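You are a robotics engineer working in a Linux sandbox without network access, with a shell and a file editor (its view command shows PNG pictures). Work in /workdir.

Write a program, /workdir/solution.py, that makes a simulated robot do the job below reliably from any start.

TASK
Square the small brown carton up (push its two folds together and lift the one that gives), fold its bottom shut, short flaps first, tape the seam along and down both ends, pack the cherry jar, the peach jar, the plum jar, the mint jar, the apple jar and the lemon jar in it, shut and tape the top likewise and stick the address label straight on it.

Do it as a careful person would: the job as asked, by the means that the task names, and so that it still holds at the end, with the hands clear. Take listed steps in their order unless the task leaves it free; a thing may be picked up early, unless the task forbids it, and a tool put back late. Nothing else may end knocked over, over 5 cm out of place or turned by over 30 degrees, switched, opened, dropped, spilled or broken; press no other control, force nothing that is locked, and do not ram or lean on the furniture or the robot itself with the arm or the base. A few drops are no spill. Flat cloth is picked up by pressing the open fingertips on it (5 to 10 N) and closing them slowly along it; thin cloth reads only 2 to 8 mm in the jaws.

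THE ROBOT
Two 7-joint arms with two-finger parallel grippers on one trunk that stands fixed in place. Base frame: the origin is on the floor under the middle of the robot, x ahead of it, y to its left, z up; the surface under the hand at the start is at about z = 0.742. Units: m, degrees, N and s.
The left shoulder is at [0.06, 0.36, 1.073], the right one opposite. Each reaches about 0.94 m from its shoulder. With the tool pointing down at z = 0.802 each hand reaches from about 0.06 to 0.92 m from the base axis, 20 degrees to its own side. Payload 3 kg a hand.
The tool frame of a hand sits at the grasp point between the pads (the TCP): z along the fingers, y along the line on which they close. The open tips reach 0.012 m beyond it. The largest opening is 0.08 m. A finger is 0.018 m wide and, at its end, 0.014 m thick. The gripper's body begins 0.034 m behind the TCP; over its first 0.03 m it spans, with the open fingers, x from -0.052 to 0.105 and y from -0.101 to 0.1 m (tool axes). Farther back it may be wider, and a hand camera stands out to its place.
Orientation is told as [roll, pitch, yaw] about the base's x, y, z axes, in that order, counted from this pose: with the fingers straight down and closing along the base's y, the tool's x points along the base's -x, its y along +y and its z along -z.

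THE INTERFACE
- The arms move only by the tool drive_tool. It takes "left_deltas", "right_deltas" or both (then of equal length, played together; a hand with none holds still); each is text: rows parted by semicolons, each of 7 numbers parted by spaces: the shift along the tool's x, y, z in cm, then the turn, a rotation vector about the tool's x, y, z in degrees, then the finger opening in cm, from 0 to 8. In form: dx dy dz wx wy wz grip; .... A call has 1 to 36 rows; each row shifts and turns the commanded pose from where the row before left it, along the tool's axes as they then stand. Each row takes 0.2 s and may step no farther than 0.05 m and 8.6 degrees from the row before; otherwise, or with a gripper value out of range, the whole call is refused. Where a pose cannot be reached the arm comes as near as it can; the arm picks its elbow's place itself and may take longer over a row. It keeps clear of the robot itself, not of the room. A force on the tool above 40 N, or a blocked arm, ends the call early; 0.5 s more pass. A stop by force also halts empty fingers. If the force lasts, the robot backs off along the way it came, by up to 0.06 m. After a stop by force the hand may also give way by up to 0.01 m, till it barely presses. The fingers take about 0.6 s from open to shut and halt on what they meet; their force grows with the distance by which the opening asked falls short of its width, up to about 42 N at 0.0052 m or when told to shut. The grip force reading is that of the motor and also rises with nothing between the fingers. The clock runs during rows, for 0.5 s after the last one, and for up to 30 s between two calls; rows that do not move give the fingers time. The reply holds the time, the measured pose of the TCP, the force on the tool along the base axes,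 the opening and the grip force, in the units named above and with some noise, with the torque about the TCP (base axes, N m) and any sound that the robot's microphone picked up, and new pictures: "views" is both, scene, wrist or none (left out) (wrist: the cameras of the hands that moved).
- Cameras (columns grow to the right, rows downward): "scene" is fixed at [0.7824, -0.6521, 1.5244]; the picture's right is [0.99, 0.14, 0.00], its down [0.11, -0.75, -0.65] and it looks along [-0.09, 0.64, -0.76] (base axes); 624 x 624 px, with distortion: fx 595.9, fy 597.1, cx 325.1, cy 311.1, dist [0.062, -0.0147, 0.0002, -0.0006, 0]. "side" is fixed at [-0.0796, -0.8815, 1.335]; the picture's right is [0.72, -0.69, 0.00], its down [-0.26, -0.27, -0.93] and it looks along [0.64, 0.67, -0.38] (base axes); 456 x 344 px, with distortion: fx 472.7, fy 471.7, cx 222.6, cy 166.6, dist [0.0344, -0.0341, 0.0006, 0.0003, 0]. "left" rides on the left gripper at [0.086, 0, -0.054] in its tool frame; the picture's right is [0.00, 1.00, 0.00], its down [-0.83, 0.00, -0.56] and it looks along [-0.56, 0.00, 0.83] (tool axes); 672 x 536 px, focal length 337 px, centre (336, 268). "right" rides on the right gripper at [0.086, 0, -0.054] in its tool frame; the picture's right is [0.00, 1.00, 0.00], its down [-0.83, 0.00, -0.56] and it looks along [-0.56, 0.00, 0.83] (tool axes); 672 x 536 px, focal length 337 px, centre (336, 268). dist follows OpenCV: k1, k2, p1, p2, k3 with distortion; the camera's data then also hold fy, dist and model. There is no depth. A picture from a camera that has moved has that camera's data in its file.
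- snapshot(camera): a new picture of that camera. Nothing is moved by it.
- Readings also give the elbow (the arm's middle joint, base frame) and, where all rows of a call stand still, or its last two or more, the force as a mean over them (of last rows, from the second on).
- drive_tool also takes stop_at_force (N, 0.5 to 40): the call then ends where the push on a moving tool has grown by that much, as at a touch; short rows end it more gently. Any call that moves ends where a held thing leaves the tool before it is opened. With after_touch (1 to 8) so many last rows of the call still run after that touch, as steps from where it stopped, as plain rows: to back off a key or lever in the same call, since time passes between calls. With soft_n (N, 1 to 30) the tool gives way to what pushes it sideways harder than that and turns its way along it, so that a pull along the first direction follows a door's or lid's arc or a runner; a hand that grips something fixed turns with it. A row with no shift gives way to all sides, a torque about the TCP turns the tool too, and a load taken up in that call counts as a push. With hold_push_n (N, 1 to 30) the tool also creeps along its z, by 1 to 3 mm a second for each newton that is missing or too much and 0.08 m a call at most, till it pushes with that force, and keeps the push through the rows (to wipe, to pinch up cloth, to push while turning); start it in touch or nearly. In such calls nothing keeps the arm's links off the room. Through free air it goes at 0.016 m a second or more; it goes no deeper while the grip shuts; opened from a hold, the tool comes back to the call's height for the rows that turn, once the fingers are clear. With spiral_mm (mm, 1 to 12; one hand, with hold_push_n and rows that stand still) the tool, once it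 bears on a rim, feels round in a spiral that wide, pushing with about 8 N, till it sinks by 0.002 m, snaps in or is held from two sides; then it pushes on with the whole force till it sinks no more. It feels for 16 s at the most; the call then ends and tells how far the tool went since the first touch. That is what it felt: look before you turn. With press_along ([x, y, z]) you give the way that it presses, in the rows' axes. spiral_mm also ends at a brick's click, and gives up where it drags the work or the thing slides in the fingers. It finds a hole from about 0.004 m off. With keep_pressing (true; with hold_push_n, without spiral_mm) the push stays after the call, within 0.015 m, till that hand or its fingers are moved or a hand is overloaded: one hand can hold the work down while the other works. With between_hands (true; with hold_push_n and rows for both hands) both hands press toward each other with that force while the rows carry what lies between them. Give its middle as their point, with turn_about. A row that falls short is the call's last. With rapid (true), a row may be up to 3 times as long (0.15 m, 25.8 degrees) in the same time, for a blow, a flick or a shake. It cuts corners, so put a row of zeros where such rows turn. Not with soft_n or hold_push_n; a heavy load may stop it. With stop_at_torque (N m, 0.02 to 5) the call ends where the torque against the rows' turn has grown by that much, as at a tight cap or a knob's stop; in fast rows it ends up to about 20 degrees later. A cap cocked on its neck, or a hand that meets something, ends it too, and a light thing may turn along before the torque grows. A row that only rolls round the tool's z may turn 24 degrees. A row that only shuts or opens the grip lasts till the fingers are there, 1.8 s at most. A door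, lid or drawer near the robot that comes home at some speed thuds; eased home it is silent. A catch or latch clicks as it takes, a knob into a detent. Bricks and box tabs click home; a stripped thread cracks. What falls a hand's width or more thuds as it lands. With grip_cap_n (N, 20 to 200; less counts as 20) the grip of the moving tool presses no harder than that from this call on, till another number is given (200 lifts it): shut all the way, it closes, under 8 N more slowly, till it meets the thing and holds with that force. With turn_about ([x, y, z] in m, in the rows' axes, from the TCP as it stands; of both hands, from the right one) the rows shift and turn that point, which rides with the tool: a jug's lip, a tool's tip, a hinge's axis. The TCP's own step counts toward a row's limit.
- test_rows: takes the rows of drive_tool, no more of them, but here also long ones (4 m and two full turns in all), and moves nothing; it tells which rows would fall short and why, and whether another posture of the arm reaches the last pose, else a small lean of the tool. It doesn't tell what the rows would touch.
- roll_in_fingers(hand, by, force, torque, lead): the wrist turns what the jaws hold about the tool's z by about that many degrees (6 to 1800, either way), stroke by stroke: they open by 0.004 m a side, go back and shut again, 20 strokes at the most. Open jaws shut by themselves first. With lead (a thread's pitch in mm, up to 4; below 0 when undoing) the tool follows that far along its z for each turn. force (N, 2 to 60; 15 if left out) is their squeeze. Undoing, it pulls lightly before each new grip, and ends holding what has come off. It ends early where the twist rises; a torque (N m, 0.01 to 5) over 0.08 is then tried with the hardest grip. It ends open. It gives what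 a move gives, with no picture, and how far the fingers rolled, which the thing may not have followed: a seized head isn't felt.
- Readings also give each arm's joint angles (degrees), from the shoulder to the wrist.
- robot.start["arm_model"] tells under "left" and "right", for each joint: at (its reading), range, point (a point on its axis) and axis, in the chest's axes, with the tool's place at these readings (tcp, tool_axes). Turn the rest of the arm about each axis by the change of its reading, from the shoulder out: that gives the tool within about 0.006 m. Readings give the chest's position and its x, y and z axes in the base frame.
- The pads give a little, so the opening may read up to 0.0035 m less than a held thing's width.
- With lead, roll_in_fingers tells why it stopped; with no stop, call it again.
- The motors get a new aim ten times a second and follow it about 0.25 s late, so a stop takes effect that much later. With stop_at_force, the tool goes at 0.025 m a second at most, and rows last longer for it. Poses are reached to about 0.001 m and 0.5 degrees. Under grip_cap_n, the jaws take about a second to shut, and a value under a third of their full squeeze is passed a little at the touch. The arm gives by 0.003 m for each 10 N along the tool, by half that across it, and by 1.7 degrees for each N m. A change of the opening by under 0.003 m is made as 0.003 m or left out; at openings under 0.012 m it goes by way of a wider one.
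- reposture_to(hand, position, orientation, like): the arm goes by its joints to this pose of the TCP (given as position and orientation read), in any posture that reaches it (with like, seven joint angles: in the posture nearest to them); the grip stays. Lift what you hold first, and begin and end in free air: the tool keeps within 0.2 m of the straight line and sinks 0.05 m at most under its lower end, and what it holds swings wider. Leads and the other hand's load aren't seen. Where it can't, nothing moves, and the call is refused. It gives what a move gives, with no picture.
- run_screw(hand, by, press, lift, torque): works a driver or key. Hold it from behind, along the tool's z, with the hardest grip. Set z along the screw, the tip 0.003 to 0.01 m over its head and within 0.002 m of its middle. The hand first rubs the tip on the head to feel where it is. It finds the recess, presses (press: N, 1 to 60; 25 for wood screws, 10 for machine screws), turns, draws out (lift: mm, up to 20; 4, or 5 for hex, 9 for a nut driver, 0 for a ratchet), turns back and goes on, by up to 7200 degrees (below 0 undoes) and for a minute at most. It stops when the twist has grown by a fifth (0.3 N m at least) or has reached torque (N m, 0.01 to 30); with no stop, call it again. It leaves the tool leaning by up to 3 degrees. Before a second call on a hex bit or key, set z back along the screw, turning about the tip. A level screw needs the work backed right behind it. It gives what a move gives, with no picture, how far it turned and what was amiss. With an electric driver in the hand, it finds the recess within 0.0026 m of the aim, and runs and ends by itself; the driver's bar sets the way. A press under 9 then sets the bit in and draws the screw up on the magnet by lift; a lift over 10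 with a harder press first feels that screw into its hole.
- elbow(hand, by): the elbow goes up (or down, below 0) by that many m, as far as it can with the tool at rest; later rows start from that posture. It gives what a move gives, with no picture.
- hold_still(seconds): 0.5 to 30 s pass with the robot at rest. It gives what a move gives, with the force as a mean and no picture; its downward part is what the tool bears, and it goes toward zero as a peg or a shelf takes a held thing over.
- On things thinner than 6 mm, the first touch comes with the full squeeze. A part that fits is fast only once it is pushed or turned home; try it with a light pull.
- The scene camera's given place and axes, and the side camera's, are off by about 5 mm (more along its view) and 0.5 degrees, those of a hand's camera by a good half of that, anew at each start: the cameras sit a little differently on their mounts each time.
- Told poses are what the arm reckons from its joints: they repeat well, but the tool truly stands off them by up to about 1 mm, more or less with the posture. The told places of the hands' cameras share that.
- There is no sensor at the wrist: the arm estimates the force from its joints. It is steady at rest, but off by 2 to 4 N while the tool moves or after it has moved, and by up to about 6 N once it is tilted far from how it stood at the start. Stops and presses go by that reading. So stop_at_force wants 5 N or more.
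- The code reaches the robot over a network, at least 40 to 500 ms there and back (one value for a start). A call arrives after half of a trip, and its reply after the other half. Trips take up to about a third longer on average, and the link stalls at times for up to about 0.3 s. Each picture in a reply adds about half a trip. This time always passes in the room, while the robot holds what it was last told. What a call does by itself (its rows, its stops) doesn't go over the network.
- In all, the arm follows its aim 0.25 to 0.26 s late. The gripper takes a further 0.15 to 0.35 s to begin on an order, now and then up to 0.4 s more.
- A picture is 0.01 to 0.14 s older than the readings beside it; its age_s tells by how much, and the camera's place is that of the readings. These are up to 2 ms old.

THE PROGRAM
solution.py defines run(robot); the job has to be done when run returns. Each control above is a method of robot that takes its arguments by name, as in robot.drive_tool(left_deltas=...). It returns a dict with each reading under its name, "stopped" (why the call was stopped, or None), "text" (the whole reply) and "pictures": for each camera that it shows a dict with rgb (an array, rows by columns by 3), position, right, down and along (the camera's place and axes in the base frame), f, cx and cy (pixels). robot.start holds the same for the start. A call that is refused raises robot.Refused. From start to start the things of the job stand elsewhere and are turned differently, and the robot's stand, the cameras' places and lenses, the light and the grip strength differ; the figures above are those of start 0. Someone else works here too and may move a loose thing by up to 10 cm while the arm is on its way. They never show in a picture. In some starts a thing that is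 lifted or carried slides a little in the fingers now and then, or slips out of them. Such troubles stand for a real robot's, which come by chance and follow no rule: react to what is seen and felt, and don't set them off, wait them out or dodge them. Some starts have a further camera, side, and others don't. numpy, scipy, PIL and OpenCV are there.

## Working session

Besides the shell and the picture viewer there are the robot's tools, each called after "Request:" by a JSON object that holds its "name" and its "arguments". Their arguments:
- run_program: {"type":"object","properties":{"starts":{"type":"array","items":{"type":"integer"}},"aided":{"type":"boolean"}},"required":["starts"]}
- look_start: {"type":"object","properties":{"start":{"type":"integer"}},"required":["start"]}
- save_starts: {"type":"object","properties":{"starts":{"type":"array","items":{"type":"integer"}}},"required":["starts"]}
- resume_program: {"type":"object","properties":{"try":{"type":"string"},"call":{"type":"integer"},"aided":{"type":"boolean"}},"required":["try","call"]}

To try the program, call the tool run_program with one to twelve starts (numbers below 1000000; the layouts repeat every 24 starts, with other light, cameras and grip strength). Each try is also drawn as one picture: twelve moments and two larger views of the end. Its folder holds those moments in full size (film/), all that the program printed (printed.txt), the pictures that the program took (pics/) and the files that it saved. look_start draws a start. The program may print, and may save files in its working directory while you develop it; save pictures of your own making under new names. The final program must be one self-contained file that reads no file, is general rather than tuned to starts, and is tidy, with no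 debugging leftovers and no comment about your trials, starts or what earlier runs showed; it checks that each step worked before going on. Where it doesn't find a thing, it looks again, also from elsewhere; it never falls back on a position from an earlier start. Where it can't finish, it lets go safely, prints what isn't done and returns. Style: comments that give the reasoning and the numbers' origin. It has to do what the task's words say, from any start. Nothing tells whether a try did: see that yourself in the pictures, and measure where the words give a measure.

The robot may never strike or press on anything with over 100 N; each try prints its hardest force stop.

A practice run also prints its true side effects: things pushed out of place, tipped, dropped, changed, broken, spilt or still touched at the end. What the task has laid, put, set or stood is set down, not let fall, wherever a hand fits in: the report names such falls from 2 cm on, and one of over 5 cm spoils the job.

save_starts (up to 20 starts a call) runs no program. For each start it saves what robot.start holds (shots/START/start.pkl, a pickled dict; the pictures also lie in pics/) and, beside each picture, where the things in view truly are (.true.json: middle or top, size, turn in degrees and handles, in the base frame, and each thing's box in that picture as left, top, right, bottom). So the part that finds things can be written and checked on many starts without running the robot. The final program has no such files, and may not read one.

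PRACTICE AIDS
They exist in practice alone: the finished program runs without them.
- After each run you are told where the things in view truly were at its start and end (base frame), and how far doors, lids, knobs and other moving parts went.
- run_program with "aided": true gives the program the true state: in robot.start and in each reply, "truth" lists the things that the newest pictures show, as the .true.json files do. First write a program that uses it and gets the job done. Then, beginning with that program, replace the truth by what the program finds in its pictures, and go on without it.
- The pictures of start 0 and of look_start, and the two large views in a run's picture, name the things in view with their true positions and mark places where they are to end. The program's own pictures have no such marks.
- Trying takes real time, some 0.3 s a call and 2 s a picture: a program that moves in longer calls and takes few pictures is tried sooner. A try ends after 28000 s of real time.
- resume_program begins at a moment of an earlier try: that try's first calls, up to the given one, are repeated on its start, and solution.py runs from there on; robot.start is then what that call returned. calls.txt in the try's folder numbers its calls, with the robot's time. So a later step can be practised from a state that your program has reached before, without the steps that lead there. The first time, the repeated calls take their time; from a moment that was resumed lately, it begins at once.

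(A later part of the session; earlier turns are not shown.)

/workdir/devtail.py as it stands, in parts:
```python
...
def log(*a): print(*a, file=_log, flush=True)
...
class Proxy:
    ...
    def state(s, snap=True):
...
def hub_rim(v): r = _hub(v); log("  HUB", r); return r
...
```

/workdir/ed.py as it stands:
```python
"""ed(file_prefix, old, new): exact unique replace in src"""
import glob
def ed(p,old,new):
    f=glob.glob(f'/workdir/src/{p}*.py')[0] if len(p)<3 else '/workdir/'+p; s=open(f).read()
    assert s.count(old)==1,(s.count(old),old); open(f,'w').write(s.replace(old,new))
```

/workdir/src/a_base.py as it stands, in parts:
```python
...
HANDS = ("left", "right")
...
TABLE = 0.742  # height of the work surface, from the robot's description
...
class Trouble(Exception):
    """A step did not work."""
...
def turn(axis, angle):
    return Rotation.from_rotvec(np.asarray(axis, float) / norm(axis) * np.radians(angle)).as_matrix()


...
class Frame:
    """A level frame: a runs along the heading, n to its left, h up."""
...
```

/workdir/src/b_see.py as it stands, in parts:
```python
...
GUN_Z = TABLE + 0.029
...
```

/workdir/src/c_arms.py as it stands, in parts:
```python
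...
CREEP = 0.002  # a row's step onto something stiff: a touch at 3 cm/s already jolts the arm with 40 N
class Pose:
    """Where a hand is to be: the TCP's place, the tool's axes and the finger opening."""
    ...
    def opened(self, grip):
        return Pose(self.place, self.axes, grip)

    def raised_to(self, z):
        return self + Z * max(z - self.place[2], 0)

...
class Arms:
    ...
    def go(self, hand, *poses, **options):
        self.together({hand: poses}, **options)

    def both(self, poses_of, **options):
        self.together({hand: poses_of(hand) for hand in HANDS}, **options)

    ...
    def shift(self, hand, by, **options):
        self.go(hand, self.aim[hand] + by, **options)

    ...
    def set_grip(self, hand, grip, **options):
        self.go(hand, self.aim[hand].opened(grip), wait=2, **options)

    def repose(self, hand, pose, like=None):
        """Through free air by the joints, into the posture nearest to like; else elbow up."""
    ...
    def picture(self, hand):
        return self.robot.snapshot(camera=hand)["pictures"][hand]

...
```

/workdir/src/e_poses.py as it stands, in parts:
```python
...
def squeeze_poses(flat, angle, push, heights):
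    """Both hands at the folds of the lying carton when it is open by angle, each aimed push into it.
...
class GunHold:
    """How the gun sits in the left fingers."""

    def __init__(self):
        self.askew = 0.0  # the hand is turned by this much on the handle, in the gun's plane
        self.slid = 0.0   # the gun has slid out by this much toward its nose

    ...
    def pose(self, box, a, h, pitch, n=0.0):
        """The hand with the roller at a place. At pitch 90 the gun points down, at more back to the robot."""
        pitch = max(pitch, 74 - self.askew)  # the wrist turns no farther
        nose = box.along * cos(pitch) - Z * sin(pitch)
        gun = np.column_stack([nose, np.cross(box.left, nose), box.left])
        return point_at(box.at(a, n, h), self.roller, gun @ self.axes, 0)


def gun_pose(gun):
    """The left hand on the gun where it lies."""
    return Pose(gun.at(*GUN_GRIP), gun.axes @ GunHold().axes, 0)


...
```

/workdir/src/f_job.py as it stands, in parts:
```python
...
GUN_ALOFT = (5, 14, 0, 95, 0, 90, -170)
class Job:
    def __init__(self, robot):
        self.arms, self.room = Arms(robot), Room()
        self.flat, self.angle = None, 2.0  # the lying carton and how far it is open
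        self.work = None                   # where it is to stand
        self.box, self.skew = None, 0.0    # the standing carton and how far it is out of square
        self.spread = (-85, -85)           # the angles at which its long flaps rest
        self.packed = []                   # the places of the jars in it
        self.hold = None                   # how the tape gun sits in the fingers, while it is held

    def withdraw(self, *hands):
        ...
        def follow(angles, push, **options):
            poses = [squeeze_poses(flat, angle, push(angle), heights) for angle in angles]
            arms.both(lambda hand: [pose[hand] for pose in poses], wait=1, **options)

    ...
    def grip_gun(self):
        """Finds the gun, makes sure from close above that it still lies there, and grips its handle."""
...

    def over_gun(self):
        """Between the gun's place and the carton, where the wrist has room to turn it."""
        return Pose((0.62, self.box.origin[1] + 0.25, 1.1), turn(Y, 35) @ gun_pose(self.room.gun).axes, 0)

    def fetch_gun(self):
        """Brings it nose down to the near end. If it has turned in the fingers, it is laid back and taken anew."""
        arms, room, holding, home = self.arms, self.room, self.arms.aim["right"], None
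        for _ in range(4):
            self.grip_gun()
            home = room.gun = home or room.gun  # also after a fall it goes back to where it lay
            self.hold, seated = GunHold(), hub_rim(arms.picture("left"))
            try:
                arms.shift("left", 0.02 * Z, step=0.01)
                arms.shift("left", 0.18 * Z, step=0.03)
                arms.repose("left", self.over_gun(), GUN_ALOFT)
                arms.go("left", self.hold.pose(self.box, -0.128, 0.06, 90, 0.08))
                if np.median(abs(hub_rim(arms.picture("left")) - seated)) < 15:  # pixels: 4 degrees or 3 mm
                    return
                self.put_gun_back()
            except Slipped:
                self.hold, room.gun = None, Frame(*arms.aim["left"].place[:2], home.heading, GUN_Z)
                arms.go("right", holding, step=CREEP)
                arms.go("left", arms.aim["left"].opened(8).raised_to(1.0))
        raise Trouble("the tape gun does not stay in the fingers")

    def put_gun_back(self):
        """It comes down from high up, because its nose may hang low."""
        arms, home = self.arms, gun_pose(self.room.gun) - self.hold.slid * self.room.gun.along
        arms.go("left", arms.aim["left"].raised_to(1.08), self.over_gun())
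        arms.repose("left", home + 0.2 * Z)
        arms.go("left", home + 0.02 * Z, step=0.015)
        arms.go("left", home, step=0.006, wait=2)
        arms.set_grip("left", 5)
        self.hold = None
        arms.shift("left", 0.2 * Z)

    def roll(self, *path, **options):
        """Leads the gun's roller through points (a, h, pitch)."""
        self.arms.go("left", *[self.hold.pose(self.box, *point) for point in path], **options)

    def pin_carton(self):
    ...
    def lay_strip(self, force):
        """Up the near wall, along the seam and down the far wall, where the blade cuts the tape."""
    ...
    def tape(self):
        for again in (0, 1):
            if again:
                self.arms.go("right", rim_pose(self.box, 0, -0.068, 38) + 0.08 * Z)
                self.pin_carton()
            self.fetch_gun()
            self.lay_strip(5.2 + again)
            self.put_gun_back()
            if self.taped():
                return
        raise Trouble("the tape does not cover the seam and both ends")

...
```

```bash
cd /workdir; grep -v "^    cherr" runs/081_start101/log.txt | sed -E "s/0\.([0-9]{3})/.\1/g; s/^([0-9]+) [a-z_]*:?/\1 /; s/ F [-0-9,]+//" | cut -c1-150 | sed -n '9,48p'; grep -E "TAPE|==|red t" runs/081_start101/log.txt | sed -E 's/.*red t/red t/'
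```

```text
447 1379  |l .809,.335,.767 lag -0.7,0.1,0.7 g50.0/0 q-2,54,4,88,-13,22,-163 
448 1380  |l .809,.335,.760 lag -0.2,0.2,0.1 g50.0/0 q-2,55,4,87,-13,22,-163 
449 1381  |l .809,.335,.760 lag -0.7,0.1,0.4 g22.0/35 q-2,55,4,87,-13,22,-163 
  HUB [298 288 284 280 276 268 258 400 246 240]
451 1399  |l .809,.335,.780 lag -0.4,0.3,-0.4 g22.0/34 q-1,53,4,88,-11,23,-165 K0 ROL -0.4,0.1,-0.7 T0.21 
452 1400  |l .809,.334,.961 lag -0.5,-0.2,0.5 g22.0/35 q-5,34,8,91,-10,38,-166 K0 ROL -0.7,-0.3,0.2 T0.32 
453 1401 RP |l .766,.316,1.004 lag 146.0,41.3,-96.2 g0.0/27 q-0,28,5,92,-6,52,-167 STOP stopped (left hand): the held thing left the tool; the command
454 1408  |r .636,.030,.852 lag -0.2,1.6,10.3 g79.9/0 q-6,70,52,67,-11,78,-112 
455 1409  |l .766,.318,.999 lag -0.3,2.2,-5.2 g79.9/0 q-0,28,5,93,-6,52,-167 
456 1371 RP |l .810,.270,.981 lag -0.7,0.4,0.3 g79.9/0 q7,44,0,66,-0,70,-78 
458 1371 RP |l .816,.322,.982 lag -0.2,1.0,0.6 g79.9/0 q0,45,5,65,-3,70,-171 
  LOC find_gun:1358 gun_outline .6928 .2702 18.0 [.012] share 0.86
460 1371 RP |l .708,.223,.981 lag -0.4,0.1,0.2 g79.9/0 q11,25,1,98,-0,57,-60 
462 1371 RP |l .702,.273,.981 lag -0.2,-0.0,0.2 g79.9/0 q1,22,7,102,-3,56,-152 
  LOC find_gun:1358 gun_outline .6908 .2697 17.8 [.011] share 0.90
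464 1375  |l .738,.285,.840 lag -0.3,0.0,0.2 g79.9/0 q7,36,-1,108,-18,22,-140 
  LOC find_gun:1358 gun_outline .6912 .2712 17.3 [.012] share 1.00
466 1378  |l .738,.286,.781 lag -0.5,0.4,0.6 g50.0/0 q9,44,-3,106,-18,16,-140 
467 1379  |l .738,.286,.766 lag -0.6,0.0,0.3 g50.0/0 q9,46,-4,105,-18,15,-139 
468 1380  |l .739,.286,.760 lag -0.2,0.2,0.2 g50.0/0 q9,46,-4,104,-18,15,-139 
469 1381  |l .739,.286,.760 lag -0.2,0.4,-0.1 g22.0/35 q9,46,-3,104,-18,15,-139 
  HUB [298 284 278 278 272 266 254 398 242 238]
471 1399  |l .738,.286,.780 lag -0.6,0.4,-0.1 g22.0/35 q8,44,-2,105,-18,16,-140 K0 ROL -0.3,1.0,-1.3 T0.33 
472 1400  |l .739,.286,.907 lag -0.0,0.0,-52.8 g0.0/27 q7,29,0,109,-15,28,-144 K0 ROL 0.0,0.3,-53.1 T0.01 STOP stopped in row 5 (left hand): the held 
473 1408  |r .637,.030,.852 lag 0.6,2.3,10.3 g79.9/0 q-6,70,52,67,-11,78,-112 
474 1409  |l .739,.286,1.000 lag 0.1,0.1,-0.2 g79.9/0 q5,20,2,106,-12,38,-147 
475 1371 RP |l .783,.239,.981 lag 0.1,-0.6,-0.3 g79.9/0 q9,39,1,75,-0,66,-75 
477 1371 RP |l .789,.290,.981 lag 0.5,-0.7,0.0 g79.9/0 q1,38,7,76,-4,66,-167 
  LOC find_gun:1358 gun_outline .6787 .2506 13.7 [.011] share 0.85
479 1371 RP |l .691,.202,.981 lag 0.4,-0.5,0.2 g79.9/0 q14,23,1,101,-1,56,-62 
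481 1371 RP |l .689,.253,.980 lag 0.1,-0.4,-0.6 g79.9/0 q3,21,8,105,-3,55,-155 
  LOC find_gun:1358 gun_outline .6768 .2501 13.6 [.011] share 0.91
483 1375  |l .725,.261,.840 lag -0.1,-0.7,0.3 g79.9/0 q8,35,-0,110,-18,20,-142 
  LOC find_gun:1358 gun_outline .6773 .2513 13.2 [.012] share 1.00
485 1378  |l .726,.262,.780 lag 0.4,-1.0,0.0 g50.0/0 q9,43,-1,108,-20,15,-140 
486 1379  |l .726,.262,.766 lag 0.0,-0.3,-0.3 g50.0/0 q10,44,-3,107,-18,13,-142 
487 1380  |l .726,.262,.760 lag -0.3,-0.3,0.0 g50.0/0 q10,45,-3,107,-18,13,-141 
488 1381  |l .726,.262,.760 lag 0.2,-0.7,-0.3 g22.0/35 q10,45,-3,106,-18,14,-141 
  HUB [296 282 282 280 274 270 260 252 246 240]
490 1399  |l .726,.262,.780 lag -0.1,-0.3,-0.4 g22.0/35 q10,42,-3,108,-18,15,-141 K0 ROL -0.1,0.0,-0.4 T0.29 
== STEP 10 tape the top (call 439, t 745)
  TAPE [16. 26. 27. 28. 29. 29. 29. 28. 27. 25. 26.]
  TAPE [32. 33. 32. 32.]
  TAPE [39. 39. 39. 37.]
red t 0.761,0.329,0.771 y5.0 t0
== END OK t 940
```

```bash
cd /workdir; python3 - <<'E'
from ed import ed
s=open('src/f_job.py').read()
a=s.index('    def over_gun(self):'); b=s.index('    def roll(self, *path')
s=s[:a]+'''    def over_gun(self):
        """Between the gun's place and the carton, where the wrist has room to turn it."""
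        return Pose((0.62, self.box.origin[1] + 0.25, 1.1), turn(Y, 35) @ gun_pose(self.gun_home).axes, 0)

    def carry_gun(self, errand):
        """Tries an errand till it succeeds. For that the gun is picked up as need be, also where it has fallen."""
        arms, holding = self.arms, self.arms.aim["right"]
        for _ in range(5):
            try:
                if not self.hold:
                    self.grip_gun()
                    self.gun_home, self.hold = self.gun_home or self.room.gun, GunHold(hub_rim(arms.picture("left")))
                    arms.shift("left", 0.02 * Z, step=0.01)
                    arms.shift("left", 0.18 * Z, step=0.03)
                    arms.repose("left", self.over_gun(), GUN_ALOFT)
                if errand():
                    return
            except Slipped:
                self.hold, self.room.gun = None, Frame(*arms.aim["left"].place[:2], self.gun_home.heading, GUN_Z)
                arms.go("right", holding, step=CREEP)
                arms.go("left", arms.aim["left"].opened(8).raised_to(1.0))
        raise Trouble("the tape gun does not stay in the fingers")

    def bring_gun(self):
        """Nose down to the near end. If it has turned in the fingers, it is laid back to be taken anew."""
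        self.arms.go("left", self.hold.pose(self.box, -0.128, 0.06, 90, 0.08))
        seated = np.median(abs(hub_rim(self.arms.picture("left")) - self.hold.rim)) < 15  # pixels: 4 degrees or 3 mm
        if not seated:
            self.put_gun_back()
        return seated

    def put_gun_back(self):
        """It comes down from high up, because its nose may hang low."""
        arms, home = self.arms, gun_pose(self.gun_home) - self.hold.slid * self.gun_home.along
        arms.go("left", arms.aim["left"].raised_to(1.08), self.over_gun())
        arms.repose("left", home + 0.2 * Z)
        arms.go("left", home + 0.02 * Z, step=0.015)
        arms.go("left", home, step=0.006, wait=2)
        arms.set_grip("left", 5)
        self.room.gun, self.gun_home, self.hold = self.gun_home, None, None
        arms.shift("left", 0.2 * Z)
        return True

'''+s[b:]
open('src/f_job.py','w').write(s)
ed('f','''        self.hold = None                   # how the tape gun sits in the fingers, while it is held
''','''        self.gun_home = None               # where the tape gun lay, while it is away from there
        self.hold = None                   # how it sits in the fingers, while it is held
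''')
ed('f','''            self.fetch_gun()
            self.lay_strip(5.2 + again)
            self.put_gun_back()
''','''            self.carry_gun(self.bring_gun)
            self.lay_strip(5.2 + again)
            self.carry_gun(self.put_gun_back)
''')
ed('e','''    def __init__(self):
        self.askew = 0.0  # the hand is turned by this much on the handle, in the gun's plane
''','''    def __init__(self, rim=None):
        self.rim = rim    # where the hand's camera saw its hub's rim when it was gripped
        self.askew = 0.0  # the hand is turned by this much on the handle, in the gun's plane
''')
E
cat > exp.py <<'E'
flat=job.flat=Frame(.6583,.0965,13.5,TABLE); H={"left":0.0034,"right":0.0095}
def push(angle): return np.interp(angle, [8, 20, 40], [0.012, 0.006, 0.002])
arms.reply=P.r.start
p=squeeze_poses(flat,34,push(34),H)
for h in HANDS: arms.aim[h]=p[h]
for a in list(range(36,46,4))+list(range(46,72,2))+[76,82,88,92]:
    p=squeeze_poses(flat,a,push(a),H); arms.both(lambda h:[p[h]],wait=1,step=0.004); log("ANGLE",a,P.state())
raise Trouble("end")
E
EXP=exp.py ./mk 1 078_start97:1
```

```text
('078_start97', 1) resume call 13
```

Request:
{"name": "resume_program", "arguments": {"try": "078_start97", "call": 118, "aided": true}}

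```text
start 97: the program ran to its end; ended at 194 s after 41 calls; force stops 0; side effects: gift carton right is still touched; gift carton back is still touched; gift carton left is still touched; picture: runs/082_start97/film.png
truly, at the start (base frame, m): small brown carton middle [0.642, 0.169, 0.744], turned -77.0 degrees; cherry jar middle [0.625, 0.364, 0.77], turned -122.0 degrees; small brown carton inside top [0.603, 0.16, 0.82], turned -77.0 degrees; peach jar middle [0.719, 0.382, 0.77], turned -5.0 degrees; plum jar middle [0.796, 0.363, 0.77], turned 80.0 degrees; mint jar middle [0.663, -0.206, 0.77], turned -48.0 degrees; apple jar middle [0.766, -0.108, 0.77], turned 106.0 degrees; lemon jar middle [0.9, -0.147, 0.77], turned 32.0 degrees; address label middle [0.76, -0.245, 0.817], turned -90.0 degrees; small brown carton left wall middle [0.635, 0.199, 0.75], turned to 2.0 degrees (shut 90.0, open 0.0); small brown carton left bottom flap middle [0.557, 0.18, 0.75], turned to 0.0 degrees (shut 90.0, open 0.0); small brown carton left top flap middle [0.713, 0.217, 0.75], turned to 0.0 degrees (shut 90.0, open 0.0); small brown carton front bottom flap middle [0.56, 0.15, 0.744], turned to 0.0 degrees (shut 90.0, open 0.0); small brown carton front top flap middle [0.723, 0.189, 0.744], turned to 0.0 degrees (shut 90.0, open 0.0); label feeder middle [0.786, -0.245, 0.779], turned -90.0 degrees; small brown carton right bottom flap middle [0.606, -0.024, 0.746], turned to -0.0 degrees (shut 90.0, open 0.0)
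truly, at the end (base frame, m): small brown carton middle [0.643, 0.169, 0.744], turned -77.0 degrees; cherry jar middle [0.587, 0.473, 0.77], turned -59.0 degrees; small brown carton inside top [0.604, 0.16, 0.82], turned -77.0 degrees; peach jar middle [0.587, 0.543, 0.77], turned 30.0 degrees; plum jar middle [0.796, 0.363, 0.77], turned 80.0 degrees; mint jar middle [0.663, -0.206, 0.77], turned -48.0 degrees; apple jar middle [0.588, -0.227, 0.77], turned 56.0 degrees; lemon jar middle [0.627, -0.287, 0.77], turned 124.0 degrees; address label middle [0.76, -0.245, 0.817], turned -90.0 degrees; small brown carton back wall middle [0.643, 0.17, 0.897], turned to 89.8 degrees (shut 90.0, open 0.0); small brown carton left wall middle [0.618, 0.273, 0.821], turned to 90.2 degrees (shut 90.0, open 0.0); small brown carton right wall middle [0.667, 0.065, 0.821], turned to 90.2 degrees (shut 90.0, open 0.0); small brown carton back bottom flap middle [0.561, 0.15, 0.897], turned to 0.0 degrees (shut 90.0, open 0.0); small brown carton back top flap middle [0.724, 0.189, 0.897], turned to 0.0 degrees (shut 90.0, open 0.0); small brown carton left bottom flap middle [0.54, 0.255, 0.821], turned to 0.0 degrees (shut 90.0, open 0.0); small brown carton left top flap middle [0.696, 0.292, 0.821], turned to 0.0 degrees (shut 90.0, open 0.0)
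truly, parts that move: small brown carton left wall turns from 90 (shut) to 0 (open) degrees: 2 at the start, 2 to 90.2 on the way, 90.2 at the end; small brown carton left bottom flap turns from 90 (shut) to 0 (open) degrees: 0 at the start, 0 to 0 on the way, 0 at the end; small brown carton left top flap turns from 90 (shut) to 0 (open) degrees: 0 at the start, 0 to 0 on the way, 0 at the end; small brown carton front bottom flap turns from 90 (shut) to 0 (open) degrees: 0 at the start, 0 to 0 on the way, 0 at the end; small brown carton front top flap turns from 90 (shut) to 0 (open) degrees: 0 at the start, 0 to 0 on the way, 0 at the end; small brown carton right bottom flap turns from 90 (shut) to 0 (open) degrees: -0 at the start, -0 to -0 on the way, -0 at the end; small brown carton right wall turns from 90 (shut) to 0 (open) degrees: 2 at the start, 2 to 90.2 on the way, 90.2 at the end; small brown carton back wall turns from 90 (shut) to 0 (open) degrees: 178 at the start, 89.8 to 178 on the way, 89.8 at the end
```

```bash
cd /workdir; sed -E "s/0\.([0-9]{3})/.\1/g; s/ q[-0-9,]+//g; s/ g[0-9.]+\/[0-9]+//g; s/^[0-9]+ +//; s/TRUTH box//; s/ psi.*(lewa|riwa) ([0-9]+).*/ wall \2/" runs/082_start97/log.txt | paste - - | cut -c1-200 | head -22; tail -4 runs/078_start97/calls.txt >/dev/null; sed -n '116,121p' runs/078_start97/calls.txt
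```

```text
resumed from 078_start97 1	|l .615,.280,.757 lag 0.3,2.5,-0.5 F -2,4,-1 |r .686,-.017,.855 lag 1.6,-2.4,0.4 F 0,-3,1 
ANGLE 36  .6565 .1090 .7895 wall 36	|l .615,.280,.757 lag 0.2,2.0,-0.7 F -1,3,1 |r .685,-.011,.862 lag 1.2,-2.3,-0.2 F 0,-2,-0 
ANGLE 40  .6555 .1120 .7935 wall 39	|l .615,.281,.757 lag 0.1,2.2,-0.8 F -1,3,0 |r .683,-.004,.871 lag 0.7,-2.1,0.5 F -0,-3,0 
ANGLE 44  .6550 .1155 .7975 wall 43	|l .615,.280,.757 lag 0.1,2.1,-0.8 F -2,3,0 |r .683,-.001,.875 lag 1.5,-1.9,1.2 F -0,-3,1 
ANGLE 46  .6550 .1175 .7995 wall 46	|l .615,.281,.756 lag 0.1,2.2,-0.9 F -1,3,-0 |r .682,.003,.878 lag 1.6,-1.9,1.2 F 1,-3,1 
ANGLE 48  .6545 .1185 .8010 wall 47	|l .615,.281,.756 lag -0.0,2.2,-0.9 F -1,3,-0 |r .681,.006,.881 lag 1.3,-2.1,0.9 F 1,-3,0 
ANGLE 50  .6535 .1205 .8025 wall 49	|l .615,.281,.756 lag -0.0,2.3,-0.9 F -2,4,-0 |r .680,.010,.884 lag 1.5,-2.7,0.9 F 1,-4,0 
ANGLE 52  .6535 .1225 .8040 wall 51	|l .614,.281,.757 lag -0.2,3.1,-0.1 F -2,6,2 |r .679,.013,.886 lag 1.7,-3.7,0.3 F 1,-5,-0 
ANGLE 54  .6535 .1235 .8050 wall 52	|l .614,.283,.758 lag 0.0,2.1,1.1 F -2,5,4 |r .678,.017,.890 lag 1.4,-3.7,0.6 F 1,-5,1 
ANGLE 56  .6525 .1260 .8070 wall 54	|l .614,.286,.760 lag 0.7,1.8,2.3 F -0,6,5 |r .677,.021,.893 lag 2.0,-3.4,1.0 F -0,-5,2 
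ANGLE 58  .6525 .1285 .8080 wall 56	|l .613,.288,.761 lag 0.6,1.5,3.3 F -1,5,6 |r .676,.026,.895 lag 1.7,-3.4,1.0 F 0,-5,2 
ANGLE 60  .6515 .1305 .8100 wall 58	|l .613,.290,.761 lag 1.1,1.6,3.3 F -2,4,7 |r .675,.030,.898 lag 1.7,-3.9,1.1 F 1,-5,2 
ANGLE 62  .6515 .1325 .8110 wall 60	|l .612,.293,.761 lag 0.7,1.7,3.7 F -2,5,7 |r .674,.035,.900 lag 1.8,-3.4,1.4 F 1,-5,3 
ANGLE 64  .6505 .1350 .8120 wall 62	|l .612,.295,.761 lag 1.0,2.0,3.8 F -2,5,8 |r .673,.040,.903 lag 1.6,-3.0,2.0 F 0,-4,3 
ANGLE 66  .6505 .1375 .8135 wall 64	|l .612,.297,.761 lag 1.0,1.9,3.8 F -3,5,7 |r .672,.043,.905 lag 1.8,-3.7,1.8 F 1,-4,2 
ANGLE 68  .6495 .1395 .8145 wall 66	|l .611,.300,.761 lag 1.1,2.2,3.5 F -3,5,8 |r .671,.048,.906 lag 2.0,-3.7,1.9 F 1,-4,2 
ANGLE 70  .6495 .1420 .8155 wall 68	|l .610,.307,.761 lag 1.3,2.9,3.8 F -3,4,4 |r .667,.062,.911 lag 1.9,-3.7,2.8 F 1,-4,4 
ANGLE 76  .6475 .1490 .8175 wall 74	|l .608,.313,.761 lag 1.0,3.6,3.3 F -2,5,6 |r .664,.077,.915 lag 1.9,-3.8,3.9 F 1,-4,6 
ANGLE 82  .6455 .1565 .8195 wall 80	|l .607,.319,.761 lag 0.8,3.9,3.2 F -1,8,7 |r .661,.093,.917 lag 2.2,-3.3,5.0 F 0,-4,8 
ANGLE 88  .6440 .1640 .8205 wall 86	|l .606,.324,.760 lag 0.6,4.6,2.8 F -1,10,4 |r .658,.103,.918 lag 1.8,-3.4,6.0 F -1,-4,11 
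ANGLE 92  .6425 .1690 .8210 wall 90	== TROUBLE end ['<module>:8']
     .6425 .1690 .8210 wall 90	    cherr .587,.473,.770 peach .587,.543,.770 plum  .796,.363,.770 mint  .663,-.206,.770 apple .588,-.227,.770 lemon .627,-.287,.770 addre .760,-.245,.817 y-90.0 t0 red 
116 159.5 s drive_tool
117 161.7 s drive_tool
118 165.7 s drive_tool
119 168.5 s drive_tool
120 169.8 s drive_tool
121 171.4 s drive_tool
```

```bash
cd /workdir; python3 - <<'E'
from ed import ed
ed('f','''            follow(range(36, 93, 2), push, step=0.01)
''','''            follow([*range(36, 50, 2), *range(50, 58), *range(58, 93, 2)], push, step=0.01)  # at 54 it meets the lump
''')
E
LETGO=1 ./mk 11; python3 fake.py 6 11 | grep -v "lenv 0" | cut -c1-200
```

```text
LAYOUT 6 work [ 0.613  0.04  20.   ] flat [ 0.661  0.104 14.671] wall 0.687 gun [ 0.683  0.505 12.558] label [ 0.736 -0.233  6.584]
   grip mint (20, -0.008) yaw -9 free 0.0073
   parked ch 0.64,0.38>0.59,0.53 pe 0.71,0.37>0.64,0.42 mi 0.88,-0.16>0.79,-0.11 ap 0.77,-0.12>0.59,-0.27
  stand_bottom_up:1276 lr arms 6 l[36,1,-7,137,40,43,16] r[21,41,3,74,20,80,-6]
LAYOUT 11 work [ 0.613  0.03  20.   ] flat [ 0.71   0.119 -0.263] wall 0.684 gun [0.669 0.464 8.583] label [ 0.76  -0.246  0.263]
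   parked ch 0.63,0.36>0.59,0.51 pe 0.71,0.35>0.59,0.58 pl 0.83,0.36>0.59,0.41 mi 0.59,-0.13>0.59,-0.26 ap 0.79,-0.09>0.77,-0.13 le 0.62,-0.20>0.64,-0.21
  stand_bottom_up:1276 lr arms 6 l[35,2,-6,137,40,42,17] r[20,40,3,75,20,80,-7]
```

Request:
{"name": "run_program", "arguments": {"starts": [108,109,110,111,112,113,114,115,116,117,118,119], "aided": true}}

```text
start 108: the program ran to its end; ended at 1081 s after 522 calls; force stops 0; side effects: none; picture: runs/083_start108/film.png
truly, at the start (base frame, m): small brown carton middle [0.716, 0.153, 0.744], turned -108.0 degrees; cherry jar middle [0.606, 0.359, 0.77], turned 115.0 degrees; small brown carton inside top [0.678, 0.165, 0.82], turned -108.0 degrees; peach jar middle [0.714, 0.365, 0.77], turned -82.0 degrees; plum jar middle [0.813, 0.378, 0.77], turned 78.0 degrees; mint jar middle [0.613, -0.116, 0.77], turned 126.0 degrees; apple jar middle [0.906, -0.151, 0.77], turned 88.0 degrees; lemon jar middle [0.654, -0.233, 0.77], turned -142.0 degrees; address label middle [0.741, -0.209, 0.817], turned -93.0 degrees; small brown carton right wall middle [0.66, -0.019, 0.746], turned to 2.0 degrees (shut 90.0, open 0.0); small brown carton right bottom flap middle [0.584, 0.006, 0.746], turned to -0.0 degrees (shut 90.0, open 0.0); small brown carton back wall middle [0.67, 0.01, 0.753], turned to 178.0 degrees (shut 90.0, open 0.0); small brown carton back bottom flap middle [0.59, 0.036, 0.753], turned to 0.0 degrees (shut 90.0, open 0.0); label feeder middle [0.767, -0.211, 0.779], turned -93.0 degrees; small brown carton right top flap middle [0.736, -0.043, 0.746], turned to -0.0 degrees (shut 90.0, open 0.0); small brown carton back top flap middle [0.749, -0.016, 0.753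], turned to 0.0 degrees (shut 90.0, open 0.0)
truly, at the end (base frame, m): small brown carton middle [0.635, -0.005, 0.789], turned -165.0 degrees; cherry jar middle [0.623, 0.045, 0.773], turned 110.0 degrees; small brown carton inside top [0.615, 0.069, 0.75], turned -165.0 degrees; peach jar middle [0.609, 0.096, 0.773], turned -57.0 degrees; plum jar middle [0.648, 0.131, 0.777], turned 72.0 degrees; mint jar middle [0.667, 0.069, 0.777], turned 117.0 degrees; apple jar middle [0.581, 0.01, 0.777], turned 162.0 degrees; lemon jar middle [0.566, 0.073, 0.777], turned 41.0 degrees; address label middle [0.624, 0.038, 0.837], turned -75.0 degrees; label feeder middle [0.767, -0.211, 0.779], turned -93.0 degrees; small brown carton back wall middle [0.595, 0.144, 0.789], turned to 89.9 degrees (shut 90.0, open 0.0); small brown carton back top flap middle [0.605, 0.107, 0.835], turned to 90.2 degrees (shut 90.0, open 0.0); small brown carton front top flap middle [0.625, 0.032, 0.835], turned to 90.2 degrees (shut 90.0, open 0.0); red tape gun middle [0.798, 0.524, 0.771], turned 15.0 degrees; small brown carton right top flap middle [0.549, 0.051, 0.831], turned to 89.9 degrees (shut 90.0, open 0.0); small brown carton right wall middle [0.512, 0.041, 0.789], turned to 90.1 degrees (shut 90.0, open 0.0)
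truly, parts that move: small brown carton right wall turns from 90 (shut) to 0 (open) degrees: 2 at the start, 2 to 135 on the way, 90.1 at the end; small brown carton right bottom flap turns from 90 (shut) to 0 (open) degrees: -0 at the start, -0 to 110 on the way, 89.7 at the end; small brown carton back wall turns from 90 (shut) to 0 (open) degrees: 178 at the start, 45 to 178 on the way, 89.9 at the end; small brown carton back bottom flap turns from 90 (shut) to 0 (open) degrees: 0 at the start, -150 to 90.3 on the way, 90 at the end; small brown carton right top flap turns from 90 (shut) to 0 (open) degrees: -0 at the start, -0 to 101.9 on the way, 89.9 at the end; small brown carton back top flap turns from 90 (shut) to 0 (open) degrees: 0 at the start, -149.4 to 90.3 on the way, 90.2 at the end; small brown carton left bottom flap turns from 90 (shut) to 0 (open) degrees: 0 at the start, 0 to 109.8 on the way, 89.7 at the end; small brown carton left wall turns from 90 (shut) to 0 (open) degrees: 2 at the start, 2 to 135 on the way, 90.1 at the end

start 109: the program ran to its end; ended at 911 s after 501 calls; force stops 0; side effects: none; picture: runs/083_start109/film.png
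truly, at the start (base frame, m): small brown carton middle [0.701, 0.035, 0.744], turned -79.0 degrees; cherry jar middle [0.632, 0.224, 0.77], turned 98.0 degrees; small brown carton inside top [0.663, 0.028, 0.82], turned -79.0 degrees; peach jar middle [0.735, 0.199, 0.77], turned -99.0 degrees; plum jar middle [0.849, 0.211, 0.77], turned -92.0 degrees; mint jar middle [0.652, -0.319, 0.77], turned 21.0 degrees; apple jar middle [0.614, -0.41, 0.77], turned -122.0 degrees; lemon jar middle [0.577, -0.25, 0.77], turned -69.0 degrees; address label middle [0.846, -0.38, 0.817], turned -102.0 degrees; small brown carton left bottom flap middle [0.617, 0.049, 0.75], turned to 0.0 degrees (shut 90.0, open 0.0); small brown carton left wall middle [0.696, 0.065, 0.75], turned to 2.0 degrees (shut 90.0, open 0.0); small brown carton front bottom flap middle [0.619, 0.019, 0.744], turned to 0.0 degrees (shut 90.0, open 0.0); small brown carton left top flap middle [0.774, 0.08, 0.75], turned to 0.0 degrees (shut 90.0, open 0.0); small brown carton back bottom flap middle [0.648, -0.128, 0.753], turned to 0.0 degrees (shut 90.0, open 0.0); small brown carton front top flap middle [0.784, 0.051, 0.744], turned to 0.0 degrees (shut 90.0, open 0.0); red tape gun middle [0.849, 0.326, 0.771], turned -1.0 degrees
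truly, at the end (base frame, m): small brown carton middle [0.653, -0.045, 0.789], turned -158.0 degrees; small brown carton inside top [0.624, 0.026, 0.75], turned -158.0 degrees; peach jar middle [0.611, 0.051, 0.773], turned -113.0 degrees; plum jar middle [0.65, 0.09, 0.777], turned 33.0 degrees; apple jar middle [0.593, -0.041, 0.777], turned 82.0 degrees; lemon jar middle [0.569, 0.02, 0.777], turned 99.0 degrees; address label middle [0.638, -0.005, 0.837], turned -68.0 degrees; small brown carton back top flap middle [0.61, 0.062, 0.835], turned to 90.2 degrees (shut 90.0, open 0.0); small brown carton back wall middle [0.595, 0.097, 0.789], turned to 90.1 degrees (shut 90.0, open 0.0); small brown carton left top flap middle [0.688, 0.052, 0.831], turned to 89.9 degrees (shut 90.0, open 0.0); small brown carton right top flap middle [0.561, 0.0, 0.831], turned to 89.9 degrees (shut 90.0, open 0.0); small brown carton front top flap middle [0.639, -0.01, 0.835], turned to 90.2 degrees (shut 90.0, open 0.0); small brown carton back bottom flap middle [0.61, 0.062, 0.744], turned to 90.0 degrees (shut 90.0, open 0.0); small brown carton left wall middle [0.723, 0.066, 0.789], turned to 89.9 degrees (shut 90.0, open 0.0); small brown carton right wall middle [0.525, -0.015, 0.789], turned to 89.9 degrees (shut 90.0, open 0.0); small brown carton left bottom flap middle [0.688, 0.052, 0.747], turned to 89.7 degrees (shut 90.0, open 0.0)
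truly, parts that move: small brown carton left bottom flap turns from 90 (shut) to 0 (open) degrees: 0 at the start, 0 to 110.2 on the way, 89.7 at the end; small brown carton left wall turns from 90 (shut) to 0 (open) degrees: 2 at the start, 2 to 135 on the way, 89.9 at the end; small brown carton front bottom flap turns from 90 (shut) to 0 (open) degrees: 0 at the start, -147.4 to 90.3 on the way, 90 at the end; small brown carton left top flap turns from 90 (shut) to 0 (open) degrees: 0 at the start, -1.3 to 103.1 on the way, 89.9 at the end; small brown carton back bottom flap turns from 90 (shut) to 0 (open) degrees: 0 at the start, -150.9 to 90.3 on the way, 90 at the end; small brown carton front top flap turns from 90 (shut) to 0 (open) degrees: 0 at the start, -148.5 to 90.3 on the way, 90.2 at the end; small brown carton back wall turns from 90 (shut) to 0 (open) degrees: 178 at the start, 45 to 178 on the way, 90.1 at the end; small brown carton right bottom flap turns from 90 (shut) to 0 (open) degrees: -0 at the start, -0 to 109.4 on the way, 89.7 at the end

start 110: the program ran to its end; ended at 961 s after 527 calls; force stops 0; side effects: none; picture: runs/083_start110/film.png
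truly, at the start (base frame, m): small brown carton middle [0.635, 0.198, 0.744], turned -80.0 degrees; cherry jar middle [0.614, 0.364, 0.77], turned 38.0 degrees; small brown carton inside top [0.596, 0.191, 0.82], turned -80.0 degrees; peach jar middle [0.7, 0.362, 0.77], turned -178.0 degrees; plum jar middle [0.796, 0.377, 0.77], turned -17.0 degrees; mint jar middle [0.678, -0.116, 0.77], turned -1.0 degrees; apple jar middle [0.596, -0.197, 0.77], turned -48.0 degrees; lemon jar middle [0.893, -0.171, 0.77], turned 74.0 degrees; address label middle [0.744, -0.228, 0.817], turned -95.0 degrees; small brown carton left wall middle [0.63, 0.227, 0.75], turned to 2.0 degrees (shut 90.0, open 0.0); small brown carton left top flap middle [0.709, 0.241, 0.75], turned to 0.0 degrees (shut 90.0, open 0.0); small brown carton left bottom flap middle [0.551, 0.214, 0.75], turned to 0.0 degrees (shut 90.0, open 0.0); small brown carton front top flap middle [0.718, 0.212, 0.744], turned to 0.0 degrees (shut 90.0, open 0.0); small brown carton front bottom flap middle [0.553, 0.183, 0.744], turned to 0.0 degrees (shut 90.0, open 0.0); red tape gun middle [0.794, 0.502, 0.771], turned -3.0 degrees; small brown carton right bottom flap middle [0.587, 0.007, 0.746], turned to -0.0 degrees (shut 90.0, open 0.0)
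truly, at the end (base frame, m): small brown carton middle [0.638, -0.016, 0.789], turned -160.0 degrees; small brown carton inside top [0.612, 0.056, 0.75], turned -160.0 degrees; plum jar middle [0.641, 0.123, 0.777], turned -36.0 degrees; mint jar middle [0.661, 0.061, 0.777], turned 38.0 degrees; apple jar middle [0.581, -0.004, 0.777], turned 99.0 degrees; lemon jar middle [0.56, 0.057, 0.777], turned 141.0 degrees; address label middle [0.624, 0.023, 0.837], turned -70.0 degrees; label feeder middle [0.77, -0.231, 0.779], turned -95.0 degrees; small brown carton back wall middle [0.585, 0.128, 0.789], turned to 90.5 degrees (shut 90.0, open 0.0); small brown carton back top flap middle [0.598, 0.093, 0.835], turned to 90.2 degrees (shut 90.0, open 0.0); small brown carton front top flap middle [0.625, 0.02, 0.835], turned to 90.2 degrees (shut 90.0, open 0.0); small brown carton right top flap middle [0.547, 0.033, 0.831], turned to 89.9 degrees (shut 90.0, open 0.0); red tape gun middle [0.816, 0.5, 0.771], turned -4.0 degrees; small brown carton right wall middle [0.511, 0.02, 0.789], turned to 89.5 degrees (shut 90.0, open 0.0)
truly, parts that move: small brown carton left wall turns from 90 (shut) to 0 (open) degrees: 2 at the start, 2 to 135 on the way, 89.5 at the end; small brown carton left top flap turns from 90 (shut) to 0 (open) degrees: 0 at the start, -1.3 to 103.1 on the way, 89.9 at the end; small brown carton left bottom flap turns from 90 (shut) to 0 (open) degrees: 0 at the start, 0 to 108.9 on the way, 89.7 at the end; small brown carton front top flap turns from 90 (shut) to 0 (open) degrees: 0 at the start, -147.4 to 90.3 on the way, 90.2 at the end; small brown carton front bottom flap turns from 90 (shut) to 0 (open) degrees: 0 at the start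, -148.5 to 90.3 on the way, 90 at the end; small brown carton right bottom flap turns from 90 (shut) to 0 (open) degrees: -0 at the start, -0 to 109.7 on the way, 89.7 at the end; small brown carton right wall turns from 90 (shut) to 0 (open) degrees: 2 at the start, 2 to 135 on the way, 89.5 at the end; small brown carton right top flap turns from 90 (shut) to 0 (open) degrees: -0 at the start, -0 to 103.1 on the way, 89.9 at the end

start 111: the program ran to its end; ended at 1046 s after 538 calls; force stops 0; side effects: none; picture: runs/083_start111/film.png
truly, at the start (base frame, m): small brown carton middle [0.716, 0.075, 0.744], turned -98.0 degrees; cherry jar middle [0.644, 0.244, 0.77], turned -100.0 degrees; small brown carton inside top [0.677, 0.081, 0.82], turned -98.0 degrees; peach jar middle [0.715, 0.25, 0.77], turned -105.0 degrees; plum jar middle [0.807, 0.246, 0.77], turned -125.0 degrees; mint jar middle [0.658, -0.206, 0.77], turned 28.0 degrees; apple jar middle [0.616, -0.326, 0.77], turned 69.0 degrees; lemon jar middle [0.793, -0.223, 0.77], turned -15.0 degrees; address label middle [0.76, -0.345, 0.817], turned -90.0 degrees; small brown carton right bottom flap middle [0.611, -0.092, 0.746], turned to -0.0 degrees (shut 90.0, open 0.0); small brown carton back bottom flap middle [0.612, -0.061, 0.753], turned to 0.0 degrees (shut 90.0, open 0.0); small brown carton left bottom flap middle [0.642, 0.116, 0.75], turned to 0.0 degrees (shut 90.0, open 0.0); small brown carton right wall middle [0.691, -0.104, 0.746], turned to 2.0 degrees (shut 90.0, open 0.0); small brown carton back wall middle [0.695, -0.074, 0.753], turned to 178.0 degrees (shut 90.0, open 0.0); small brown carton front bottom flap middle [0.633,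 0.087, 0.744], turned to 0.0 degrees (shut 90.0, open 0.0); small brown carton left wall middle [0.721, 0.105, 0.75], turned to 2.0 degrees (shut 90.0, open 0.0)
truly, at the end (base frame, m): small brown carton middle [0.637, -0.046, 0.789], turned -160.0 degrees; cherry jar middle [0.618, 0.0, 0.773], turned -66.0 degrees; small brown carton inside top [0.611, 0.026, 0.75], turned -160.0 degrees; peach jar middle [0.601, 0.052, 0.773], turned -126.0 degrees; mint jar middle [0.661, 0.029, 0.777], turned 18.0 degrees; apple jar middle [0.58, -0.037, 0.777], turned -82.0 degrees; lemon jar middle [0.56, 0.024, 0.777], turned 114.0 degrees; address label middle [0.623, -0.006, 0.837], turned -70.0 degrees; label feeder middle [0.786, -0.345, 0.779], turned -90.0 degrees; small brown carton back top flap middle [0.596, 0.062, 0.835], turned to 90.2 degrees (shut 90.0, open 0.0); small brown carton back wall middle [0.583, 0.098, 0.789], turned to 90.9 degrees (shut 90.0, open 0.0); small brown carton left top flap middle [0.675, 0.049, 0.831], turned to 89.9 degrees (shut 90.0, open 0.0); small brown carton front top flap middle [0.624, -0.01, 0.835], turned to 90.2 degrees (shut 90.0, open 0.0); red tape gun middle [0.807, 0.409, 0.771], turned 12.0 degrees; small brown carton right top flap middle [0.545, 0.003, 0.831], turned to 89.9 degrees (shut 90.0, open 0.0); small brown carton right wall middle [0.509, -0.01, 0.789], turned to 89.1 degrees (shut 90.0, open 0.0)
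truly, parts that move: small brown carton right bottom flap turns from 90 (shut) to 0 (open) degrees: -0 at the start, -0 to 109.2 on the way, 89.7 at the end; small brown carton back bottom flap turns from 90 (shut) to 0 (open) degrees: 0 at the start, -151.9 to 90.4 on the way, 90 at the end; small brown carton left bottom flap turns from 90 (shut) to 0 (open) degrees: 0 at the start, 0 to 109.8 on the way, 89.7 at the end; small brown carton right wall turns from 90 (shut) to 0 (open) degrees: 2 at the start, 2 to 135 on the way, 89.1 at the end; small brown carton back wall turns from 90 (shut) to 0 (open) degrees: 178 at the start, 45 to 178 on the way, 90.9 at the end; small brown carton front bottom flap turns from 90 (shut) to 0 (open) degrees: 0 at the start, -147 to 90.3 on the way, 90 at the end; small brown carton left wall turns from 90 (shut) to 0 (open) degrees: 2 at the start, 2 to 135 on the way, 89.1 at the end; small brown carton left top flap turns from 90 (shut) to 0 (open) degrees: 0 at the start, -1.2 to 102.6 on the way, 89.9 at the end

start 112: the program ran to its end; ended at 987 s after 538 calls; force stops 0; side effects: none; picture: runs/083_start112/film.png
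truly, at the start (base frame, m): small brown carton middle [0.662, 0.195, 0.744], turned -73.0 degrees; cherry jar middle [0.611, 0.385, 0.77], turned -68.0 degrees; small brown carton inside top [0.624, 0.183, 0.82], turned -73.0 degrees; peach jar middle [0.686, 0.349, 0.77], turned -83.0 degrees; plum jar middle [0.812, 0.409, 0.77], turned -103.0 degrees; mint jar middle [0.704, -0.116, 0.77], turned -131.0 degrees; apple jar middle [0.601, -0.138, 0.77], turned 55.0 degrees; lemon jar middle [0.596, -0.259, 0.77], turned -133.0 degrees; address label middle [0.759, -0.227, 0.817], turned -88.0 degrees; label feeder middle [0.785, -0.226, 0.779], turned -88.0 degrees; small brown carton left bottom flap middle [0.576, 0.2, 0.75], turned to 0.0 degrees (shut 90.0, open 0.0); small brown carton right bottom flap middle [0.639, 0.0, 0.746], turned to -0.0 degrees (shut 90.0, open 0.0); small brown carton front bottom flap middle [0.582, 0.17, 0.744], turned to 0.0 degrees (shut 90.0, open 0.0); small brown carton left wall middle [0.653, 0.224, 0.75], turned to 2.0 degrees (shut 90.0, open 0.0); small brown carton back bottom flap middle [0.626, 0.027, 0.753], turned to 0.0 degrees (shut 90.0, open 0.0); small brown carton right wall middle [0.715, 0.023, 0.746], turned to 2.0 degrees (shut 90.0, open 0.0)
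truly, at the end (base frame, m): small brown carton middle [0.643, -0.016, 0.789], turned -159.0 degrees; cherry jar middle [0.623, 0.033, 0.773], turned -107.0 degrees; small brown carton inside top [0.616, 0.055, 0.75], turned -159.0 degrees; peach jar middle [0.604, 0.083, 0.773], turned -107.0 degrees; plum jar middle [0.643, 0.122, 0.777], turned -141.0 degrees; mint jar middle [0.664, 0.061, 0.777], turned 119.0 degrees; apple jar middle [0.586, -0.007, 0.777], turned -171.0 degrees; lemon jar middle [0.562, 0.053, 0.777], turned 57.0 degrees; address label middle [0.629, 0.022, 0.837], turned -69.0 degrees; label feeder middle [0.785, -0.226, 0.779], turned -88.0 degrees; small brown carton back wall middle [0.587, 0.127, 0.789], turned to 90.7 degrees (shut 90.0, open 0.0); red tape gun middle [0.772, 0.527, 0.771], turned -1.0 degrees; small brown carton back top flap middle [0.6, 0.091, 0.835], turned to 90.2 degrees (shut 90.0, open 0.0); small brown carton right top flap middle [0.551, 0.031, 0.831], turned to 89.9 degrees (shut 90.0, open 0.0); small brown carton front top flap middle [0.63, 0.019, 0.835], turned to 90.2 degrees (shut 90.0, open 0.0); small brown carton right wall middle [0.515, 0.017, 0.789], turned to 89.3 degrees (shut 90.0, open 0.0)
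truly, parts that move: small brown carton left bottom flap turns from 90 (shut) to 0 (open) degrees: 0 at the start, 0 to 109.9 on the way, 89.7 at the end; small brown carton right bottom flap turns from 90 (shut) to 0 (open) degrees: -0 at the start, -0 to 111.2 on the way, 89.7 at the end; small brown carton front bottom flap turns from 90 (shut) to 0 (open) degrees: 0 at the start, -148.2 to 90.3 on the way, 90 at the end; small brown carton left wall turns from 90 (shut) to 0 (open) degrees: 2 at the start, 2 to 135 on the way, 89.3 at the end; small brown carton back bottom flap turns from 90 (shut) to 0 (open) degrees: 0 at the start, -149.5 to 90.3 on the way, 90 at the end; small brown carton right wall turns from 90 (shut) to 0 (open) degrees: 2 at the start, 2 to 135 on the way, 89.3 at the end; small brown carton left top flap turns from 90 (shut) to 0 (open) degrees: 0 at the start, -1 to 103.2 on the way, 89.9 at the end; small brown carton front top flap turns from 90 (shut) to 0 (open) degrees: 0 at the start, -148.3 to 90.3 on the way, 90.2 at the end

start 113: the program ran to its end; ended at 998 s after 519 calls; force stops 0; side effects: none; picture: runs/083_start113/film.png
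truly, at the start (base frame, m): small brown carton middle [0.719, 0.103, 0.744], turned -98.0 degrees; cherry jar middle [0.639, 0.272, 0.77], turned -168.0 degrees; small brown carton inside top [0.679, 0.108, 0.82], turned -98.0 degrees; peach jar middle [0.741, 0.273, 0.77], turned -76.0 degrees; plum jar middle [0.837, 0.29, 0.77], turned -90.0 degrees; mint jar middle [0.673, -0.331, 0.77], turned 56.0 degrees; apple jar middle [0.716, -0.208, 0.77], turned -52.0 degrees; lemon jar middle [0.797, -0.214, 0.77], turned -20.0 degrees; address label middle [0.836, -0.332, 0.817], turned -91.0 degrees; small brown carton left bottom flap middle [0.643, 0.143, 0.75], turned to 0.0 degrees (shut 90.0, open 0.0); small brown carton front bottom flap middle [0.636, 0.114, 0.744], turned to 0.0 degrees (shut 90.0, open 0.0); small brown carton left wall middle [0.723, 0.133, 0.75], turned to 2.0 degrees (shut 90.0, open 0.0); small brown carton right bottom flap middle [0.615, -0.065, 0.746], turned to -0.0 degrees (shut 90.0, open 0.0); small brown carton back bottom flap middle [0.616, -0.035, 0.753], turned to 0.0 degrees (shut 90.0, open 0.0); small brown carton right wall middle [0.695, -0.076, 0.746], turned to 2.0 degrees (shut 90.0, open 0.0); small brown carton back wall middle [0.699, -0.046, 0.753], turned to 178.0 degrees (shut 90.0, open 0.0)
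truly, at the end (base frame, m): small brown carton middle [0.627, -0.048, 0.789], turned -160.0 degrees; small brown carton inside top [0.6, 0.024, 0.75], turned -160.0 degrees; peach jar middle [0.588, 0.047, 0.773], turned -98.0 degrees; plum jar middle [0.626, 0.087, 0.777], turned -30.0 degrees; mint jar middle [0.652, 0.026, 0.777], turned 74.0 degrees; apple jar middle [0.565, -0.042, 0.777], turned 100.0 degrees; lemon jar middle [0.543, 0.019, 0.777], turned -168.0 degrees; address label middle [0.616, -0.006, 0.837], turned -70.0 degrees; small brown carton back top flap middle [0.587, 0.061, 0.835], turned to 90.2 degrees (shut 90.0, open 0.0); small brown carton back wall middle [0.573, 0.096, 0.789], turned to 90.3 degrees (shut 90.0, open 0.0); small brown carton left top flap middle [0.665, 0.048, 0.831], turned to 89.9 degrees (shut 90.0, open 0.0); small brown carton front top flap middle [0.614, -0.012, 0.835], turned to 90.2 degrees (shut 90.0, open 0.0); small brown carton right top flap middle [0.536, 0.001, 0.831], turned to 89.9 degrees (shut 90.0, open 0.0); red tape gun middle [0.818, 0.427, 0.771], turned 11.0 degrees; small brown carton right wall middle [0.5, -0.012, 0.789], turned to 89.7 degrees (shut 90.0, open 0.0)
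truly, parts that move: small brown carton left bottom flap turns from 90 (shut) to 0 (open) degrees: 0 at the start, 0 to 109.2 on the way, 89.7 at the end; small brown carton front bottom flap turns from 90 (shut) to 0 (open) degrees: 0 at the start, -148.7 to 90.3 on the way, 90 at the end; small brown carton left wall turns from 90 (shut) to 0 (open) degrees: 2 at the start, 2 to 135 on the way, 89.7 at the end; small brown carton right bottom flap turns from 90 (shut) to 0 (open) degrees: -0 at the start, -0 to 108.7 on the way, 89.7 at the end; small brown carton back bottom flap turns from 90 (shut) to 0 (open) degrees: 0 at the start, -149.4 to 90.3 on the way, 90 at the end; small brown carton right wall turns from 90 (shut) to 0 (open) degrees: 2 at the start, 2 to 135 on the way, 89.7 at the end; small brown carton back wall turns from 90 (shut) to 0 (open) degrees: 178 at the start, 45 to 178 on the way, 90.3 at the end; small brown carton left top flap turns from 90 (shut) to 0 (open) degrees: 0 at the start, -1.3 to 102.4 on the way, 89.9 at the end

start 114: the program ran to its end; ended at 1234 s after 562 calls; force stops 0; side effects: none; picture: runs/083_start114/film.png
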